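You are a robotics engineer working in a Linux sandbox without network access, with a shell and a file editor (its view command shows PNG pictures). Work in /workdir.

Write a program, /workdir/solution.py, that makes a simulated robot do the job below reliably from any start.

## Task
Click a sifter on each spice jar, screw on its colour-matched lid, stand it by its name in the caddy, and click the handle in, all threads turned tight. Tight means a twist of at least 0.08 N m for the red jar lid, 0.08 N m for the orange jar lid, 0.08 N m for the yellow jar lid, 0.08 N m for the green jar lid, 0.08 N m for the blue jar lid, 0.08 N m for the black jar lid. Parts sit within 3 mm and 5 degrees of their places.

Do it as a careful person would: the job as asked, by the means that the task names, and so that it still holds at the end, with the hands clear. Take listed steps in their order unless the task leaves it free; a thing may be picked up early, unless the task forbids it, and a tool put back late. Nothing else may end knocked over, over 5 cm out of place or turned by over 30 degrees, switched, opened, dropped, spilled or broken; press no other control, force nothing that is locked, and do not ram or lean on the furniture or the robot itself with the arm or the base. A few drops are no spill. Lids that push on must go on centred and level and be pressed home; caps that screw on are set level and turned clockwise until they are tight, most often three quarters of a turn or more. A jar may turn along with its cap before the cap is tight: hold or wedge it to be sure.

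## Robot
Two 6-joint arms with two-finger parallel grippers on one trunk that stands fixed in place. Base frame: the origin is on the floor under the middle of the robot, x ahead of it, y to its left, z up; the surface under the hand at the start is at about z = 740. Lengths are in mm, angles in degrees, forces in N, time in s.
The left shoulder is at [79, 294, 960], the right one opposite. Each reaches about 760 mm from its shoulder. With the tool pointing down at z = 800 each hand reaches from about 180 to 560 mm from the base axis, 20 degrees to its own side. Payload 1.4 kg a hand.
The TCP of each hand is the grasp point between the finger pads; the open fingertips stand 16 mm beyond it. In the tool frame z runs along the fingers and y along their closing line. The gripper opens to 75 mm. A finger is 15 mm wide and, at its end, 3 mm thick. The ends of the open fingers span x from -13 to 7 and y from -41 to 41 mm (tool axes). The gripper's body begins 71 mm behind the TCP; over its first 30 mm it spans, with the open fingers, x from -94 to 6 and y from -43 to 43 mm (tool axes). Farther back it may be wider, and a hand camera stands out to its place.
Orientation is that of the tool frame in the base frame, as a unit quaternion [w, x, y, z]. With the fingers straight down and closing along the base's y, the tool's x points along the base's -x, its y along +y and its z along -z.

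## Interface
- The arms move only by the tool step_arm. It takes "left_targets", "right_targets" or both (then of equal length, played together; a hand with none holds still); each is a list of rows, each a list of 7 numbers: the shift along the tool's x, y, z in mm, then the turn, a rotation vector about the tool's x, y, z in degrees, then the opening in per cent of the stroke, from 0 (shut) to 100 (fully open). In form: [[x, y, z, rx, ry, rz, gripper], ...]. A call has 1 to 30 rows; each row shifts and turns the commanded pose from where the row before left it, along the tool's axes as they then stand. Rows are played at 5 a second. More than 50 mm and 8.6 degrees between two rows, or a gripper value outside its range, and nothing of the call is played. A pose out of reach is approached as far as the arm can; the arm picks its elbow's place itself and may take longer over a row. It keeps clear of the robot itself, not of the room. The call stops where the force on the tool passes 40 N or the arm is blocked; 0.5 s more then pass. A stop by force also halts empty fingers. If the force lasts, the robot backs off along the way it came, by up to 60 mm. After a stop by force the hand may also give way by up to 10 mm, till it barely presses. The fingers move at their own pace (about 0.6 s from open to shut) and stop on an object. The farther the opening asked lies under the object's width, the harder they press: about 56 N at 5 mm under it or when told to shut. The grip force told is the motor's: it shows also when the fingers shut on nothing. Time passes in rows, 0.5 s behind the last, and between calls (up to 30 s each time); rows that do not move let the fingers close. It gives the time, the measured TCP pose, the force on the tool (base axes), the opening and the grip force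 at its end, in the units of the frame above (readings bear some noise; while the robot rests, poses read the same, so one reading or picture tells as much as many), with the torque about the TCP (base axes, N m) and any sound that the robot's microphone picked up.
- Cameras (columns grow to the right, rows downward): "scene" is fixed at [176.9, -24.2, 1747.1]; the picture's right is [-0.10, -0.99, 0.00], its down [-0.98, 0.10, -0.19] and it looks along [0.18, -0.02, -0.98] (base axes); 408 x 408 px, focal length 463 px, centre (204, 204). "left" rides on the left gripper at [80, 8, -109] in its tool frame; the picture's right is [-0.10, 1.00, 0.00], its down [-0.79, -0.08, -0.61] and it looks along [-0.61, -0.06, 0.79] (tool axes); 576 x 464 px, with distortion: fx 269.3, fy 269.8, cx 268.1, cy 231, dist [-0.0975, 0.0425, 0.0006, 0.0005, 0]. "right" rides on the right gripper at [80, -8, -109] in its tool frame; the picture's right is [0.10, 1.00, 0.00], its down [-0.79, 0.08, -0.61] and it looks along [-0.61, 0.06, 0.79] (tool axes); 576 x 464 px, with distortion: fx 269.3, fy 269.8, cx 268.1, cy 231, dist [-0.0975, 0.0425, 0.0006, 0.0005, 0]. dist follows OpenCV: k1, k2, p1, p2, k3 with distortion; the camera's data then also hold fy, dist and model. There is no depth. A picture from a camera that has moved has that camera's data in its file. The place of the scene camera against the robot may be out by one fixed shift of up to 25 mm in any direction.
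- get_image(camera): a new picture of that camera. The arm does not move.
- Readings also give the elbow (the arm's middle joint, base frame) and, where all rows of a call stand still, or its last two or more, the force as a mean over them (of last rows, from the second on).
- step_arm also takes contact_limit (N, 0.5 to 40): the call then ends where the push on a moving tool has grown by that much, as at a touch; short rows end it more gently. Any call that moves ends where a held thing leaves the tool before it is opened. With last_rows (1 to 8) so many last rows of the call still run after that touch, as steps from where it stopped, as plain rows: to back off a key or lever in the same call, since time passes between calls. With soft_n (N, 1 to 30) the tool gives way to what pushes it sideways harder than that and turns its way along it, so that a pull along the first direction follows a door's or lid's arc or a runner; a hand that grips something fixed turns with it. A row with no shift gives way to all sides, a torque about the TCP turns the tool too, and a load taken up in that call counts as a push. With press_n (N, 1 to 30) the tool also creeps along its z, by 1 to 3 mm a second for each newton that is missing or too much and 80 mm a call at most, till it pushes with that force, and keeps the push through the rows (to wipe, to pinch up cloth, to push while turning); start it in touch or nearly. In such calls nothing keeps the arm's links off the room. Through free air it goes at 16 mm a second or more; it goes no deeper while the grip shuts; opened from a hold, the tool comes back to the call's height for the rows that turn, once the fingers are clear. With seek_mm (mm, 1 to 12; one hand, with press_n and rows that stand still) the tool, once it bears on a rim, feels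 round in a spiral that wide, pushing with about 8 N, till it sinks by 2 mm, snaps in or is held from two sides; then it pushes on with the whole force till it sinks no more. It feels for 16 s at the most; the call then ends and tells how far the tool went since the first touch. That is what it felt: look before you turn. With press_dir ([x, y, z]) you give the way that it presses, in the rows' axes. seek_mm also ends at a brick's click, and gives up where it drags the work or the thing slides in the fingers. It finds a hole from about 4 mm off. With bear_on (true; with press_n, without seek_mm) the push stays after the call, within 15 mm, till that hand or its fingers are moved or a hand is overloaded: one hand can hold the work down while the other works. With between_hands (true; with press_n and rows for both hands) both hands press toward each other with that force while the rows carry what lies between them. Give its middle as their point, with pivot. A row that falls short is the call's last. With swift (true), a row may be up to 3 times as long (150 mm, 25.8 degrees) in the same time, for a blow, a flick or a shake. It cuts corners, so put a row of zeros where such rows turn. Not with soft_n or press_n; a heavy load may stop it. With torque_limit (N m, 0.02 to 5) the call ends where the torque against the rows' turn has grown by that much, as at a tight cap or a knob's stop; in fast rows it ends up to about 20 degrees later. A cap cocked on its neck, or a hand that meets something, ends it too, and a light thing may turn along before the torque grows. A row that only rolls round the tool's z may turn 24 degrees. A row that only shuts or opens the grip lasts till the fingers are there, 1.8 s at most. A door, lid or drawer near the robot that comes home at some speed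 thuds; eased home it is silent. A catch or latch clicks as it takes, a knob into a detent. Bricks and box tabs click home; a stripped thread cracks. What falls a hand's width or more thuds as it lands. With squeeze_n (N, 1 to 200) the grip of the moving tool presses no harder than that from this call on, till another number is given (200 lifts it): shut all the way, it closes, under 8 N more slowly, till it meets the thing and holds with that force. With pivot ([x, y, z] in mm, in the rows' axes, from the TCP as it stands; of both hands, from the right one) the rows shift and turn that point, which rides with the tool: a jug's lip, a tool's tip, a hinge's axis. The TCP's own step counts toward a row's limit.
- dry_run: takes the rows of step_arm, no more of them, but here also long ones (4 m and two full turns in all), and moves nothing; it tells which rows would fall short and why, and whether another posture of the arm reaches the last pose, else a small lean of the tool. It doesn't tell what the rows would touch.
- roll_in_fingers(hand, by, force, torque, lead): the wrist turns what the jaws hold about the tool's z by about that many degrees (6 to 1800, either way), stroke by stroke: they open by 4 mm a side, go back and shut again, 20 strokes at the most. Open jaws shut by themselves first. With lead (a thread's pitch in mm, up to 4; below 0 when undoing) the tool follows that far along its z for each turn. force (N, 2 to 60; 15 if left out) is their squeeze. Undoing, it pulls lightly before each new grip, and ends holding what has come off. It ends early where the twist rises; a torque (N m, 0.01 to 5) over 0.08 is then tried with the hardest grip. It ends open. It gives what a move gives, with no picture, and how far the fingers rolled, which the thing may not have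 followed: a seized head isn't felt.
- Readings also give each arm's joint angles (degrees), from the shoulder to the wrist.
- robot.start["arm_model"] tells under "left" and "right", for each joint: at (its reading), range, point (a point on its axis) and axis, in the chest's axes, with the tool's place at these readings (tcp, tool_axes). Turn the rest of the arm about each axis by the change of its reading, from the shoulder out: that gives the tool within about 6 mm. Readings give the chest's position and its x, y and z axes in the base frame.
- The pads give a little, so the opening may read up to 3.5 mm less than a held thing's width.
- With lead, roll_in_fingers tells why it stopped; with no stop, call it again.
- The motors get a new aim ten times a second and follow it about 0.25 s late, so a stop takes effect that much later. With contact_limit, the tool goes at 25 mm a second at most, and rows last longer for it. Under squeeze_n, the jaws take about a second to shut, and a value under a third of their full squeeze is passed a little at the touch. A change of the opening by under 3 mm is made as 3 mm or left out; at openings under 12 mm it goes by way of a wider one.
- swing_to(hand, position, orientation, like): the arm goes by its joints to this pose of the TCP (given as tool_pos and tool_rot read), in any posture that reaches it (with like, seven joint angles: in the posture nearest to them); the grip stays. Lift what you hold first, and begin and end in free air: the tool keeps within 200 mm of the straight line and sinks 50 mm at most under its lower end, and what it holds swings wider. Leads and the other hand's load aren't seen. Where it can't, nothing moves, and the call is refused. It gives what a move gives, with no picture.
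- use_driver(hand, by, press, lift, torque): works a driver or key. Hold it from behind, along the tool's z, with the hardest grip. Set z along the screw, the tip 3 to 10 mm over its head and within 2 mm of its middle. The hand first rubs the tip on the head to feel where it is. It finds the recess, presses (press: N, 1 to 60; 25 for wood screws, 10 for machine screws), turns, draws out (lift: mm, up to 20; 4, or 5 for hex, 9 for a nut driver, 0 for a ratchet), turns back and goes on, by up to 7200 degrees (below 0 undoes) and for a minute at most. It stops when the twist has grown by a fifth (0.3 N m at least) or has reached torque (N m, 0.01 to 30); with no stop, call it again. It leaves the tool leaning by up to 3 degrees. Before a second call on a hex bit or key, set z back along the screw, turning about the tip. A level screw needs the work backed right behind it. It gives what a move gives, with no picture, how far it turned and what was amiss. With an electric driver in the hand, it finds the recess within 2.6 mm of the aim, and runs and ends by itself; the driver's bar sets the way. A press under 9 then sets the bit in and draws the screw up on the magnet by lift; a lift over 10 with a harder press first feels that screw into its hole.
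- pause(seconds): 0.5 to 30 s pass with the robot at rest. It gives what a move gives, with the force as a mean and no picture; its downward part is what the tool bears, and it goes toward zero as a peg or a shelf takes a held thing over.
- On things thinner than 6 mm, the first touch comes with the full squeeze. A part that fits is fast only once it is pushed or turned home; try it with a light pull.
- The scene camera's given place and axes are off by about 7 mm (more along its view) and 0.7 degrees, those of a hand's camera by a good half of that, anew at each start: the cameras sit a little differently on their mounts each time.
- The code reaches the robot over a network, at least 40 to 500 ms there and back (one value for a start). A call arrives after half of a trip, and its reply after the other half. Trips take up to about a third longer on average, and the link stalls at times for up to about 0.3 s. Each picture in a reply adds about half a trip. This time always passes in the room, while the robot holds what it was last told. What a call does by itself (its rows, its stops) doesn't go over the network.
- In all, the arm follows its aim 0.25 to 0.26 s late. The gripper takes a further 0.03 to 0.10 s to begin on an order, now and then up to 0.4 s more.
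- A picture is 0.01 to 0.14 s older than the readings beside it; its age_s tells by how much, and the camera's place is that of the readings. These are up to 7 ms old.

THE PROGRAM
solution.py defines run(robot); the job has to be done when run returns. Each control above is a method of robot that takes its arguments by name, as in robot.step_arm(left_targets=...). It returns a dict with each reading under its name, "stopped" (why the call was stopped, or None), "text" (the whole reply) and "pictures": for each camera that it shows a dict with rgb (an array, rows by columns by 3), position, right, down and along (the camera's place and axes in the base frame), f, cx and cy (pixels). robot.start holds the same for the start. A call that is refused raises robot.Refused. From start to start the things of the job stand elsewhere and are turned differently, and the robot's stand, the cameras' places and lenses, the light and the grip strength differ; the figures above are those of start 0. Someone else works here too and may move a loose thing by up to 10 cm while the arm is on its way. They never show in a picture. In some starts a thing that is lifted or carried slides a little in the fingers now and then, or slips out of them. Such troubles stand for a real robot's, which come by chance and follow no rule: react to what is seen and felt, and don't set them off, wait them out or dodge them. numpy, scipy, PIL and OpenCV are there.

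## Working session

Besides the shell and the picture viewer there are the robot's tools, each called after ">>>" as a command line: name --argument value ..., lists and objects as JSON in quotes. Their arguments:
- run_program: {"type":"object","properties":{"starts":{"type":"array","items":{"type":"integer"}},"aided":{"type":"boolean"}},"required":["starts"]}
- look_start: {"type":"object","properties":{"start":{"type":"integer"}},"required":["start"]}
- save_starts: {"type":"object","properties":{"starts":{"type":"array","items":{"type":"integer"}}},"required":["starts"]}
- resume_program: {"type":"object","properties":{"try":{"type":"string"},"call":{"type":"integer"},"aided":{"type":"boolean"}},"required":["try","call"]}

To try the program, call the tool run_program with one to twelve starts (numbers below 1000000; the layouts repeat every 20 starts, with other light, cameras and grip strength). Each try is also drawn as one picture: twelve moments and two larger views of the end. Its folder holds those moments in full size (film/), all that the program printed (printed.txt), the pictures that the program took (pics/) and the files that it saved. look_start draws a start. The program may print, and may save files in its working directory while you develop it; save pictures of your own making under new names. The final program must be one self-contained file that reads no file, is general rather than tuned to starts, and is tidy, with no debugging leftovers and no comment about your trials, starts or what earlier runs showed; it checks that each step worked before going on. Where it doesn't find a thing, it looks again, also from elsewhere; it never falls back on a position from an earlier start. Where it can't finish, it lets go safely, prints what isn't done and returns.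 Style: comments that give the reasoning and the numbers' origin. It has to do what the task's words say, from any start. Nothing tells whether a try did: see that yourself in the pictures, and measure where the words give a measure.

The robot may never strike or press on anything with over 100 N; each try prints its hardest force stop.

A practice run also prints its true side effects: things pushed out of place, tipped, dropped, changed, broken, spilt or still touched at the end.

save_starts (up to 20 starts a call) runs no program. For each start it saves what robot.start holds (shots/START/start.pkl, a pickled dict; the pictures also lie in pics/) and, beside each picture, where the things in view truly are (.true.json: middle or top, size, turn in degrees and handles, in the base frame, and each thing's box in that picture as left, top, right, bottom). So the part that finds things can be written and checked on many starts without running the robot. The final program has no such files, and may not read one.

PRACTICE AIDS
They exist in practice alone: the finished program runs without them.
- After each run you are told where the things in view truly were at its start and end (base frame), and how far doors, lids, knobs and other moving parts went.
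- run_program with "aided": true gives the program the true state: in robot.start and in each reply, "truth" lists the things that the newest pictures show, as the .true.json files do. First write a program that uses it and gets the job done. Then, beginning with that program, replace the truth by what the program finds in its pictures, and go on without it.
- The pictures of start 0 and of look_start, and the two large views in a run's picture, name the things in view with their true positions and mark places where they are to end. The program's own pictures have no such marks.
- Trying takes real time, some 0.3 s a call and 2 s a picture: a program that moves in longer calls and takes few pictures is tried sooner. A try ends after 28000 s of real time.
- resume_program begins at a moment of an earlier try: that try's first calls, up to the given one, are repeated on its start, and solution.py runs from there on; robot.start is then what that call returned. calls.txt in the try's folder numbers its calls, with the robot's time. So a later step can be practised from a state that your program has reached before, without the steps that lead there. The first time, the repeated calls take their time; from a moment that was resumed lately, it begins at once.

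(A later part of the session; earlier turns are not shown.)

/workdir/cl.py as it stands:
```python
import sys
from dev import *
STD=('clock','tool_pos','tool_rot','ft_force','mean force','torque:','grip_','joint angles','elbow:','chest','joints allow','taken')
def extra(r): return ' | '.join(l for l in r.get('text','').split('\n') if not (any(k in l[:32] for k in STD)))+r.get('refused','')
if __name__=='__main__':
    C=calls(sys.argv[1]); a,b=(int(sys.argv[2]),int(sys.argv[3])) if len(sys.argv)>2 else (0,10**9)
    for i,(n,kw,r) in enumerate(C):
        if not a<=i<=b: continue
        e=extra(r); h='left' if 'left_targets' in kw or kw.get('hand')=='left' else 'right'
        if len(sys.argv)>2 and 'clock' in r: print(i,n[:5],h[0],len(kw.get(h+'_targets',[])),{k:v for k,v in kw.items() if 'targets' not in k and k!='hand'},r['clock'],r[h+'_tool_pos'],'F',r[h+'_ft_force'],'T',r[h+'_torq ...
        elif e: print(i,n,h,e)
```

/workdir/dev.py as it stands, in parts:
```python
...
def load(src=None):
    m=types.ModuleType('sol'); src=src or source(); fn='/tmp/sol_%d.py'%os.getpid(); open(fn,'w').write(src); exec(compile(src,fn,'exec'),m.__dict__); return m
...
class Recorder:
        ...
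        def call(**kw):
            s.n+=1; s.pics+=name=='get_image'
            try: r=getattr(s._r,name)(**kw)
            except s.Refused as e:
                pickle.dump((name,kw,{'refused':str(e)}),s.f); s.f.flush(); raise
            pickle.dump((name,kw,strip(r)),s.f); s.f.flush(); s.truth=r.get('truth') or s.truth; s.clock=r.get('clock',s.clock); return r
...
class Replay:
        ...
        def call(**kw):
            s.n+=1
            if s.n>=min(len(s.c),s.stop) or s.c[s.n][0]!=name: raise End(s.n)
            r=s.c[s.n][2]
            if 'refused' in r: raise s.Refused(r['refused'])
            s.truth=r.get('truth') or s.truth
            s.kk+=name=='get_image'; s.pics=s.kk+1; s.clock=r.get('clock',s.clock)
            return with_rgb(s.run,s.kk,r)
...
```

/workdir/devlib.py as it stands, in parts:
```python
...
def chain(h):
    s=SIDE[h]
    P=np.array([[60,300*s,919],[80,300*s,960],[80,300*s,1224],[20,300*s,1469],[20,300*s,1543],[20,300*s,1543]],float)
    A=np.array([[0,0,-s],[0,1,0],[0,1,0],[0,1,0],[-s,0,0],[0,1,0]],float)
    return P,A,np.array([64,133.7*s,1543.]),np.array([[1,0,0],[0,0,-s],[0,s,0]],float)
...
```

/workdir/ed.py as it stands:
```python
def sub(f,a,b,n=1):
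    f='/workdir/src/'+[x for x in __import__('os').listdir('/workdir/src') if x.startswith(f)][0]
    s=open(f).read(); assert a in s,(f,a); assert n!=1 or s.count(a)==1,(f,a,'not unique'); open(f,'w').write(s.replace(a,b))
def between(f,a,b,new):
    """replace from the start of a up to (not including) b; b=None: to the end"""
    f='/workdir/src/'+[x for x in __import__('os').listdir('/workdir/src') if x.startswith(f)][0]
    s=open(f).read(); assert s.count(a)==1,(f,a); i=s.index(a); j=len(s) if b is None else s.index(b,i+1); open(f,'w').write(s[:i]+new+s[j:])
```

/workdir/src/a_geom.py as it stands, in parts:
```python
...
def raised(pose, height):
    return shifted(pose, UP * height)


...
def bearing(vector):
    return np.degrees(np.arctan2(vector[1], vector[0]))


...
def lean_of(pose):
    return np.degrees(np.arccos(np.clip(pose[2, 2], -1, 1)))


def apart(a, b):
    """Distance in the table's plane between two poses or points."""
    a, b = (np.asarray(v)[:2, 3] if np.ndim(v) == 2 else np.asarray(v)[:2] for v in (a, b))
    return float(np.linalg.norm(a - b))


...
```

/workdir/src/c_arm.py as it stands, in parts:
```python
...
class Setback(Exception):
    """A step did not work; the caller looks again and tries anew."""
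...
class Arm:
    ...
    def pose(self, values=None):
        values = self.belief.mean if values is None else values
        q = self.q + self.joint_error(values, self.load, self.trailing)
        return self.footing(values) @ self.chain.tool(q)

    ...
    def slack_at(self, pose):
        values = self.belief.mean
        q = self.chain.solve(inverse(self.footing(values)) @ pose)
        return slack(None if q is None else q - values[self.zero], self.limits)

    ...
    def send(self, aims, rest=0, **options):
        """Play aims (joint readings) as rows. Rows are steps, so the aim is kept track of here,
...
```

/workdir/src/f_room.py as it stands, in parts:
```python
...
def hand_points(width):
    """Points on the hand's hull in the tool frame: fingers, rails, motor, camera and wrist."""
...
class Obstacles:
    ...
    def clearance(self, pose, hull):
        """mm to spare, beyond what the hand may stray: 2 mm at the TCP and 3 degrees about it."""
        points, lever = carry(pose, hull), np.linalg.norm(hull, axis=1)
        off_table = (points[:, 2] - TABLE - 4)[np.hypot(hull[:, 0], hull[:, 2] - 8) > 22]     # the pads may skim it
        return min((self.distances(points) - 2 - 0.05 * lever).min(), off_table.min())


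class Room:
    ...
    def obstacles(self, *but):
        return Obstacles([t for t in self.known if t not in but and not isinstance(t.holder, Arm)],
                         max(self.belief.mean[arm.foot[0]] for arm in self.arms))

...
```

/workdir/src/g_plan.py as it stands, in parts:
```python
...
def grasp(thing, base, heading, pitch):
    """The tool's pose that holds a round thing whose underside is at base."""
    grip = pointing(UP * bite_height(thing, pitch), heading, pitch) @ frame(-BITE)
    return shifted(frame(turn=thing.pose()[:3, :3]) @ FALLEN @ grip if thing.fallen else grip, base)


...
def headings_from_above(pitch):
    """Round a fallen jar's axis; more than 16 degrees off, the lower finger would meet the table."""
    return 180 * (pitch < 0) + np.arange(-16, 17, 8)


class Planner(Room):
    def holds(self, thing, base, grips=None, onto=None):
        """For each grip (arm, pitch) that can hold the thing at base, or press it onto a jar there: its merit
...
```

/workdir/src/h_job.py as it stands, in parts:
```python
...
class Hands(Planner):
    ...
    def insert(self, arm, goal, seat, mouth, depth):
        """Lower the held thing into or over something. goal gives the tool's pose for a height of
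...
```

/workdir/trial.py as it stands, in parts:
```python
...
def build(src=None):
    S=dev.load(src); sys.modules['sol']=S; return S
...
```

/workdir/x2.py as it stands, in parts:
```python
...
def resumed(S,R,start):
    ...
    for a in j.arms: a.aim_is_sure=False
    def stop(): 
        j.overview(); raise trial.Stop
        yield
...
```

>>> resume_program --try "028_start96" --call 91

```text
start 96: the program ran to its end; ended at 197 s after 3 calls; force stops 0; side effects: none; picture: runs/029_start96/film.png
truly, at the start (base frame, mm): spice caddy middle [441.0, 75.0, 755.0], turned -91.0 degrees; paprika jar middle [572.0, -150.0, 780.0], turned -98.0 degrees; cayenne jar middle [329.0, -115.0, 780.0], turned 78.0 degrees; curry jar middle [462.0, -81.0, 780.0], turned -66.0 degrees; thyme jar middle [577.0, -33.0, 780.0], turned 172.0 degrees; garlic jar middle [462.0, -152.0, 780.0], turned -92.0 degrees; pepper jar middle [573.0, -236.0, 780.0], turned -171.0 degrees; sifter middle [221.0, -71.0, 745.0], turned -115.0 degrees; red jar lid middle [388.0, 347.0, 751.0], turned -70.0 degrees; sifter middle [221.0, 77.0, 745.0], turned -62.0 degrees; orange jar lid middle [467.0, 331.0, 751.0], turned -82.0 degrees; sifter middle [229.0, 164.0, 745.0], turned -82.0 degrees; yellow jar lid middle [251.0, 238.0, 751.0], turned 56.0 degrees; sifter middle [307.0, 13.0, 745.0], turned 5.0 degrees; green jar lid middle [343.0, 239.0, 751.0], turned -104.0 degrees; sifter middle [319.0, 71.0, 745.0], turned 77.0 degrees
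truly, at the end (base frame, mm): spice caddy middle [441.0, 75.0, 755.0], turned -91.0 degrees; paprika jar middle [453.0, -359.0, 780.0], turned -123.0 degrees; cayenne jar middle [329.0, -115.0, 780.0], turned 78.0 degrees; curry jar middle [381.0, -213.0, 780.0], turned -134.0 degrees; thyme jar middle [632.0, -33.0, 772.0], turned 148.0 degrees; garlic jar middle [462.0, -152.0, 780.0], turned -92.0 degrees; pepper jar middle [466.0, -262.0, 780.0], turned -144.0 degrees; sifter middle [221.0, -71.0, 745.0], turned -115.0 degrees; red jar lid middle [388.0, 347.0, 751.0], turned -70.0 degrees; sifter middle [221.0, 77.0, 745.0], turned -62.0 degrees; orange jar lid middle [467.0, 331.0, 751.0], turned -82.0 degrees; sifter middle [229.0, 164.0, 745.0], turned -82.0 degrees; yellow jar lid middle [251.0, 238.0, 751.0], turned 56.0 degrees; sifter middle [307.0, 13.0, 745.0], turned 5.0 degrees; green jar lid middle [343.0, 239.0, 751.0], turned -104.0 degrees; sifter middle [319.0, 71.0, 745.0], turned 77.0 degrees
it('_')[0]))
             ~~~~^^^^^^^^^^^^^^^^^^^^^^^^^^^^^^^^^^^^^^^^^^^^^^^^^^^^^^^
  File "/workdir/x2.py", line 10, in resumed
    j.sifter_steps=stop; j.work()
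                         ~~~~~~^^
  File "/tmp/sol_11361.py", line 2439, in work
    except (Setback, self.robot.Refused) as setback:
                     ^^^^^^^^^^^^^^^^^^
AttributeError: 'NoneType' object has no attribute 'Refused'
```

```bash
cd /workdir; sed -i 's/def stop(): /def stop(j):/; s/j.sifter_steps=stop; /S.Job.sifter_steps=stop; /' x2.py; cat x2.py
```

```text
"""practice: recovery of fallen jars"""
import numpy as np, trial
def resumed(S,R,start):
    R.start=dict(R.start,pictures={c:R.get_image(camera=c)['pictures'][c] for c in ('left','right','scene')})
    j=S.Job(R)
    for a in j.arms: a.aim_is_sure=False
    def stop(j):
        j.overview(); raise trial.Stop
        yield
    S.Job.sifter_steps=stop; j.work()
```

>>> resume_program --try "028_start96" --call 91

```text
start 96: the program ran to its end; ended at 261 s after 32 calls; force stops 0; side effects: none; picture: runs/030_start96/film.png
truly, at the start (base frame, mm): spice caddy middle [441.0, 75.0, 755.0], turned -91.0 degrees; paprika jar middle [572.0, -150.0, 780.0], turned -98.0 degrees; cayenne jar middle [329.0, -115.0, 780.0], turned 78.0 degrees; curry jar middle [462.0, -81.0, 780.0], turned -66.0 degrees; thyme jar middle [577.0, -33.0, 780.0], turned 172.0 degrees; garlic jar middle [462.0, -152.0, 780.0], turned -92.0 degrees; pepper jar middle [573.0, -236.0, 780.0], turned -171.0 degrees; sifter middle [221.0, -71.0, 745.0], turned -115.0 degrees; red jar lid middle [388.0, 347.0, 751.0], turned -70.0 degrees; sifter middle [221.0, 77.0, 745.0], turned -62.0 degrees; orange jar lid middle [467.0, 331.0, 751.0], turned -82.0 degrees; sifter middle [229.0, 164.0, 745.0], turned -82.0 degrees; yellow jar lid middle [251.0, 238.0, 751.0], turned 56.0 degrees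; sifter middle [307.0, 13.0, 745.0], turned 5.0 degrees; green jar lid middle [343.0, 239.0, 751.0], turned -104.0 degrees; sifter middle [319.0, 71.0, 745.0], turned 77.0 degrees
truly, at the end (base frame, mm): spice caddy middle [441.0, 75.0, 755.0], turned -91.0 degrees; paprika jar middle [453.0, -359.0, 780.0], turned -123.0 degrees; cayenne jar middle [329.0, -115.0, 780.0], turned 78.0 degrees; curry jar middle [381.0, -213.0, 780.0], turned -134.0 degrees; thyme jar middle [632.0, -33.0, 772.0], turned 148.0 degrees; garlic jar middle [462.0, -152.0, 780.0], turned -92.0 degrees; pepper jar middle [466.0, -262.0, 780.0], turned -144.0 degrees; sifter middle [221.0, -71.0, 745.0], turned -115.0 degrees; red jar lid middle [388.0, 347.0, 751.0], turned -70.0 degrees; sifter middle [221.0, 77.0, 745.0], turned -62.0 degrees; orange jar lid middle [467.0, 331.0, 751.0], turned -82.0 degrees; sifter middle [229.0, 164.0, 745.0], turned -82.0 degrees; yellow jar lid middle [251.0, 238.0, 751.0], turned 56.0 degrees; sifter middle [307.0, 13.0, 745.0], turned 5.0 degrees; green jar lid middle [343.0, 239.0, 751.0], turned -104.0 degrees; sifter middle [319.0, 71.0, 745.0], turned 77.0 degrees
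```

```bash
cd /workdir; cut -c1-200 runs/030_start96/log.txt | tail -22; ls runs/030_start96/state; cat > t42.py <<'EOF'
from dev import *
import trial, itertools
S=trial.build(); run,n=sys.argv[1:3]
j=pickle.load(open(f'runs/{run}/state/{n}.pkl','rb'))
for jar in j.jars:
    if jar.fallen:
        print(jar,jar.at,S.bearing(jar.pose()[:3,0]),S.lean_of(jar.pose()))
        here=j.holds(jar,jar.at); print({(a.hand,p):np.round(v,1) for (a,p),v in here.items()})
        hull=S.hand_points(61); ob=j.obstacles(jar)
        for a in j.arms:
            for p in S.RIGHTING+S.LAYING+(120,140,150,-120,-140):
                print(a.hand,p,'%.0f'%S.apart(jar.at,a.chain.foot),[ (round(min(a.slack_at(g),a.slack_at(S.raised(g,35)))),round(ob.clearance(g,hull))) for h in S.headings_from_above(p) for g in [S.grasp(jar,jar.at,h,p)]])
EOF
```

```text
[3|0] --- next (plan 0.0s)
[3|0] overview
[8|201]   pic 4 scene n=19 sup=0.97 new 20 cpu 3.5
[10|209]   pic 5 left n=16 sup=0.99 dhand [-5.3  2.3  0.2] MOVED caddy[-26.9 -18.9   0. ];stand[-30.3 -24.4   0. ];blue jar[-29.3 -13.2  -0. ];black jar[-28.8  -9.7  -0. ];red jar[-28.5  -7.1   0. ];o
[12|212]   pic 6 left n=6 sup=0.96 dhand [-0.  -0.   0.1] cpu 0.2
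[14|216]   pic 7 left n=6 sup=0.95 dhand [-1.9  0.1 -0.3] cpu 0.1
[16|221]   pic 8 left n=8 sup=0.97 dhand [ 1.1 -0.5 -0.6] cpu 0.1
[18|227]   pic 9 left n=11 sup=1.00 dhand [ 0.1 -0.1  0. ] cpu 0.1
[21|237]   pic 10 right n=16 sup=1.00 dhand [0.7 6.3 0.3] MOVED caddy[ 7.5 -0.2  0. ];stand[ 7.3 -0.2 -0. ];blue jar[ 7.8 -0.3  0. ];black jar[ 8.  -0.6 -0. ];red jar[ 8.1 -0.7  0. ];orange jar[ 7.7 -
[23|240]   pic 11 right n=6 sup=0.92 dhand [ 1.6 -1.4 -0.8] cpu 0.1
[25|243]   pic 12 right n=5 sup=0.94 dhand [-0.2  0.1 -0.3] cpu 0.2
[27|248]   pic 13 right n=11 sup=1.00 dhand [-0.2 -0.9 -0.1] cpu 0.1
[29|254]   pic 14 right n=4 sup=0.96 dhand [ 1.1 -0.7 -0.1] cpu 0.1
[29|254] --- next (plan 0.0s)
[29|254] comb_table
[29|254] overview
[31|260]   pic 15 scene n=21 sup=0.96 new 1 FALLEN green jar 0.79@6 cpu 0.4
[31|260] overview
[32|260]   pic 16 scene n=21 sup=0.97 FALLEN green jar 0.77@6 cpu 0.0
[32|260] STOP
[32|260] END
29.pkl
3.pkl
31.pkl
```

```bash
cd /workdir; python t42.py 030_start96 31 | cut -c1-120
```

```text
green jar [638.91 -35.99 749.59] 6.410581105502273 13.866031629990623
{}
left 50 669 [(-90, 19), (-90, 24), (-90, 29), (-90, 24), (-90, 19)]
left 55 669 [(-90, 22), (-90, 26), (-90, 31), (-90, 26), (-90, 22)]
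left 60 669 [(-90, 24), (-90, 29), (-90, 34), (-90, 29), (-90, 24)]
left -40 669 [(-90, 36), (-90, 42), (-90, 48), (-90, 42), (-90, 36)]
left -45 669 [(-90, 38), (-90, 44), (-90, 50), (-90, 44), (-90, 38)]
left -50 669 [(-90, 39), (-90, 44), (-90, 49), (-90, 44), (-90, 39)]
left 75 669 [(-90, 30), (-90, 35), (-90, 40), (-90, 35), (-90, 30)]
left 90 669 [(-90, 35), (-90, 40), (-90, 46), (-90, 40), (-90, 35)]
left 110 669 [(-90, 21), (-90, 26), (-90, 30), (-90, 33), (-90, 25)]
left 130 669 [(19, -10), (14, -10), (7, -9), (-90, -7), (-90, -4)]
left -70 669 [(-90, 32), (-90, 38), (-90, 43), (-90, 38), (-90, 32)]
left -90 669 [(-90, 20), (-90, 28), (-90, 34), (-90, 29), (-90, 24)]
left -110 669 [(-22, -8), (-22, -8), (-22, -1), (-90, 4), (-90, 9)]
left -130 669 [(-24, -22), (-27, -14), (-29, -9), (-30, -14), (-31, -22)]
left 120 669 [(11, -4), (2, 0), (-90, 3), (-90, 7), (-90, 12)]
left 140 669 [(24, -19), (20, -17), (16, -14), (10, -17), (0, -19)]
left 150 669 [(26, -43), (23, -41), (20, -38), (17, -41), (12, -43)]
left -120 669 [(-23, -9), (-24, -8), (-24, -8), (-24, -8), (-90, -8)]
left -140 669 [(-28, -40), (-31, -32), (-35, -24), (-38, -32), (-41, -40)]
right 50 636 [(-90, 19), (-90, 24), (-90, 29), (-90, 24), (-90, 19)]
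right 55 636 [(-90, 22), (-90, 26), (-90, 31), (-90, 26), (-90, 22)]
right 60 636 [(-90, 24), (-90, 29), (-90, 34), (-90, 29), (-90, 24)]
right -40 636 [(-90, 36), (-90, 42), (-90, 48), (-90, 42), (-90, 36)]
right -45 636 [(-90, 38), (-90, 44), (-90, 50), (-90, 44), (-90, 38)]
right -50 636 [(-90, 39), (-90, 44), (-90, 49), (-90, 44), (-90, 39)]
right 75 636 [(-90, 30), (-90, 35), (-90, 40), (-90, 35), (-90, 30)]
right 90 636 [(-90, 35), (-90, 40), (-90, 46), (-90, 40), (-90, 35)]
right 110 636 [(-90, 21), (-90, 26), (-90, 30), (-90, 33), (-5, 25)]
right 130 636 [(14, -10), (18, -10), (20, -9), (23, -7), (24, -4)]
right -70 636 [(-90, 32), (-90, 38), (-90, 43), (-90, 38), (-90, 32)]
right -90 636 [(-90, 20), (-90, 28), (-90, 34), (-90, 29), (-90, 24)]
right -110 636 [(-40, -8), (-40, -8), (-40, -1), (-40, 4), (-39, 9)]
right -130 636 [(-51, -22), (-48, -14), (-44, -9), (-41, -14), (-37, -22)]
right 120 636 [(-90, -4), (4, 0), (10, 3), (13, 7), (16, 12)]
right 140 636 [(22, -19), (25, -17), (27, -14), (28, -17), (29, -19)]
right 150 636 [(27, -43), (28, -41), (30, -38), (31, -41), (32, -43)]
right -120 636 [(-45, -9), (-44, -8), (-42, -8), (-40, -8), (-37, -8)]
right -140 636 [(-58, -40), (-53, -32), (-48, -24), (-42, -32), (-37, -40)]
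```

```bash
cd /workdir; python - <<'EOF'
from ed import sub
sub('g','LAYING = (75, 90, 110, 130, -70, -90, -110, -130)','LAYING = (*range(70, 141, 10), *range(-70, -131, -10))')
EOF
```

```text
(no output)
```

>>> resume_program --try "028_start96" --call 91

```text
start 96: the program ran to its end; ended at 326 s after 63 calls; force stops 0; side effects: none; picture: runs/031_start96/film.png
truly, at the start (base frame, mm): spice caddy middle [441.0, 75.0, 755.0], turned -91.0 degrees; paprika jar middle [572.0, -150.0, 780.0], turned -98.0 degrees; cayenne jar middle [329.0, -115.0, 780.0], turned 78.0 degrees; curry jar middle [462.0, -81.0, 780.0], turned -66.0 degrees; thyme jar middle [577.0, -33.0, 780.0], turned 172.0 degrees; garlic jar middle [462.0, -152.0, 780.0], turned -92.0 degrees; pepper jar middle [573.0, -236.0, 780.0], turned -171.0 degrees; sifter middle [221.0, -71.0, 745.0], turned -115.0 degrees; red jar lid middle [388.0, 347.0, 751.0], turned -70.0 degrees; sifter middle [221.0, 77.0, 745.0], turned -62.0 degrees; orange jar lid middle [467.0, 331.0, 751.0], turned -82.0 degrees; sifter middle [229.0, 164.0, 745.0], turned -82.0 degrees; yellow jar lid middle [251.0, 238.0, 751.0], turned 56.0 degrees; sifter middle [307.0, 13.0, 745.0], turned 5.0 degrees; green jar lid middle [343.0, 239.0, 751.0], turned -104.0 degrees; sifter middle [319.0, 71.0, 745.0], turned 77.0 degrees
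truly, at the end (base frame, mm): spice caddy middle [441.0, 75.0, 755.0], turned -91.0 degrees; paprika jar middle [453.0, -359.0, 780.0], turned -123.0 degrees; cayenne jar middle [329.0, -115.0, 780.0], turned 78.0 degrees; curry jar middle [381.0, -213.0, 780.0], turned -134.0 degrees; thyme jar middle [360.0, -382.0, 780.0], turned 71.0 degrees; garlic jar middle [462.0, -152.0, 780.0], turned -92.0 degrees; pepper jar middle [466.0, -262.0, 780.0], turned -144.0 degrees; sifter middle [221.0, -71.0, 745.0], turned -115.0 degrees; red jar lid middle [388.0, 347.0, 751.0], turned -70.0 degrees; sifter middle [221.0, 77.0, 745.0], turned -62.0 degrees; orange jar lid middle [467.0, 331.0, 751.0], turned -82.0 degrees; sifter middle [229.0, 164.0, 745.0], turned -82.0 degrees; yellow jar lid middle [251.0, 238.0, 751.0], turned 56.0 degrees; sifter middle [307.0, 13.0, 745.0], turned 5.0 degrees; green jar lid middle [343.0, 239.0, 751.0], turned -104.0 degrees; sifter middle [319.0, 71.0, 745.0], turned 77.0 degrees
```

```bash
cd /workdir; cut -c1-170 runs/031_start96/log.txt | tail -n +16
```

```text
[29|253] overview
[31|258]   pic 15 scene n=21 sup=0.95 new 1 FALLEN green jar 0.77@6 cpu 0.3
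[31|258] --- next (plan 1.4s)
[31|258] lay_anew green jar R 120 16 [ 361.6 -386.7  768.9]
[31|258] pick R green jar 120 16
[33|266]   pic 16 right n=1 sup=0.83 dhand [-0.4  0.1 -1. ] FALLEN green jar 0.83@6 cpu 0.0
[35|268]   pic 17 right n=1 sup=0.85 dhand [ 0.1 -0.5 -0.5] FALLEN green jar 0.85@6 cpu 0.0
[38|274]   settled [-0.3  0.4  0.1] rot [-0.4 -0.  -0.1]
[40|277]   clasped w=43.7 local [ 40.4  -0.  -15.9]
[40|277] lay_down R [ 361.6 -386.7  768.9]
[45|291] overview
[47|294]   pic 18 scene n=21 sup=0.96 MOVED green jar[ 23.7 -32.9  -0. ] FALLEN green jar 0.94@-60 cpu 0.3
[47|294] --- next (plan 0.6s)
[47|294] shift green jar [ 360. -384.  740.] 
[47|294] pick R green jar 60 8
[49|299]   pic 19 right n=4 sup=0.95 dhand [-0.3 -1.1 -0.5] FALLEN green jar 0.94@-61 cpu 0.0
[51|301]   pic 20 right n=3 sup=0.95 dhand [-0.3 -0.1  0.2] FALLEN green jar 0.96@-61 cpu 0.0
[52|304]   settled [ 0.6 -0.6 -0.8] rot [-0.1 -0.  -0.1]
[54|307]   clasped w=43.7 local [41.7 -0.  31.1]
[54|307] set_down R [ 360. -384.  740.] -55.6
[57|315]   pic 21 right n=2 sup=0.92 dhand [-0.4  0.5  0.3] held 0.95 d[ 0.  -0.5 -0.   0.1  0.1 -0.2] cpu 0.0
[61|321]   pic 22 right n=2 sup=0.92 dhand [-0.   0.6 -0.2] cpu 0.0
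[61|321] overview
[63|326]   pic 23 scene n=21 sup=0.95 cpu 0.0
[63|326] STOP
[63|326] END
```

```bash
cd /workdir; cat >> x2.py <<'EOF'
def drops(S,R,start):
    """the wrapper opens the fingers in mid-lift now and then"""
    rng=np.random.default_rng(start); armed={}; count={True:0,False:0}
    pick,follow=S.Job.pick,S.Arm.follow
    def picked(j,arm,thing,pitch,heading):
        was=thing.fallen; pick(j,arm,thing,pitch,heading)
        if thing.kind=='jar' and not was and count[thing.fast]<4 and rng.random()<.35+abs(pitch)/90:
            count[thing.fast]+=1; armed[arm]=int(rng.integers(3,11))
    def followed(arm,path,rest=0):
        if arm in armed and len(path)>10:
            k=armed.pop(arm); S.log('PRACTICE drop',arm.held,'row',k)
            n=[0]; call=arm.robot
            class Opening:
                Refused=call.Refused
                def swing_to(s,**kw): return call.swing_to(**kw)
                def step_arm(s,**kw):
                    for i,row in enumerate(kw[arm.hand+'_targets']):
                        if i>=k: row[6]=100*(arm.held_width+6)/75
                    return call.step_arm(**kw)
            arm.robot=Opening()
            try: follow(arm,path[:k+4])
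            finally: arm.robot=call
            arm.send([],rest=5)
            raise S.Setback('practice drop')
        return follow(arm,path,rest)
    S.Job.pick=picked; S.Arm.follow=followed
    fm=S.Job.find_missed
    def found(j):
        m=list(j.missed); fm(j)
        for t in m:
            name=next(k for k,v in trial.COL.items() if v==t.colour)+' jar' if t.kind=='jar' else ''
            tr=[x for x in R.truth or [] if x.get('name')==name]
            S.log('LANDED',t,'lost' if t.rough is None else ('fallen' if t.fallen else 'upright',np.round(t.at),round(S.lean_of(t.pose()))),'truth',tr and tr[0].get('middle'))
    S.Job.find_missed=found
    S.run(R)
EOF
python - <<'EOF'
import json; d=json.load(open('/workdir/shots/20/pics/000_scene.true.json')); print(str(d)[:400])
EOF
cat > solution.py <<'EOF'
import sys; sys.path.insert(0,'/workdir'); import trial, x2
def run(robot): trial.run(robot, x2.drops)
EOF
```

```text
{'time_s': 0.0, 'things': [{'name': 'spice caddy', 'centre': [507.0, -5.0, 755.0], 'size': [204.0, 160.0, 30.0], 'yaw': 75.0, 'tilt': 0, 'foot_top_z': [740.0, 770.0], 'box': [165, 125, 234, 219]}, {'name': 'paprika jar', 'centre': [531.0, -250.0, 780.0], 'size': [45.0, 45.0, 80.0], 'yaw': -115.0, 'tilt': 0, 'foot_top_z': [740.0, 820.0], 'box': [305, 173, 328, 199]}, {'name': 'cayenne jar', 'centre
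```

```bash
cd /workdir; grep -n "truth" exp.py | head -3; sed -i "s/tr=\[x for x in R.truth or \[\] if x.get('name')==name\]/tr=[x for x in (R.truth['things'] if isinstance(R.truth,dict) else R.truth or []) if x.get('name')==name]/; s/tr and tr\[0\].get('middle')/tr and (tr[0].get('centre'),tr[0].get('tilt'))/" x2.py; grep -n "truth" x2.py
```

```text
10:        for i,t in enumerate(robot.start['truth']):
19:    def truth(s,th):
20:        t=s.robot.truth[s.tr[th]]; return t['name'],t['centre'],t['yaw'],t['tilt'],t['foot_top_z']
42:            tr=[x for x in (R.truth['things'] if isinstance(R.truth,dict) else R.truth or []) if x.get('name')==name]
43:            S.log('LANDED',t,'lost' if t.rough is None else ('fallen' if t.fallen else 'upright',np.round(t.at),round(S.lean_of(t.pose()))),'truth',tr and (tr[0].get('centre'),tr[0].get('tilt')))
```

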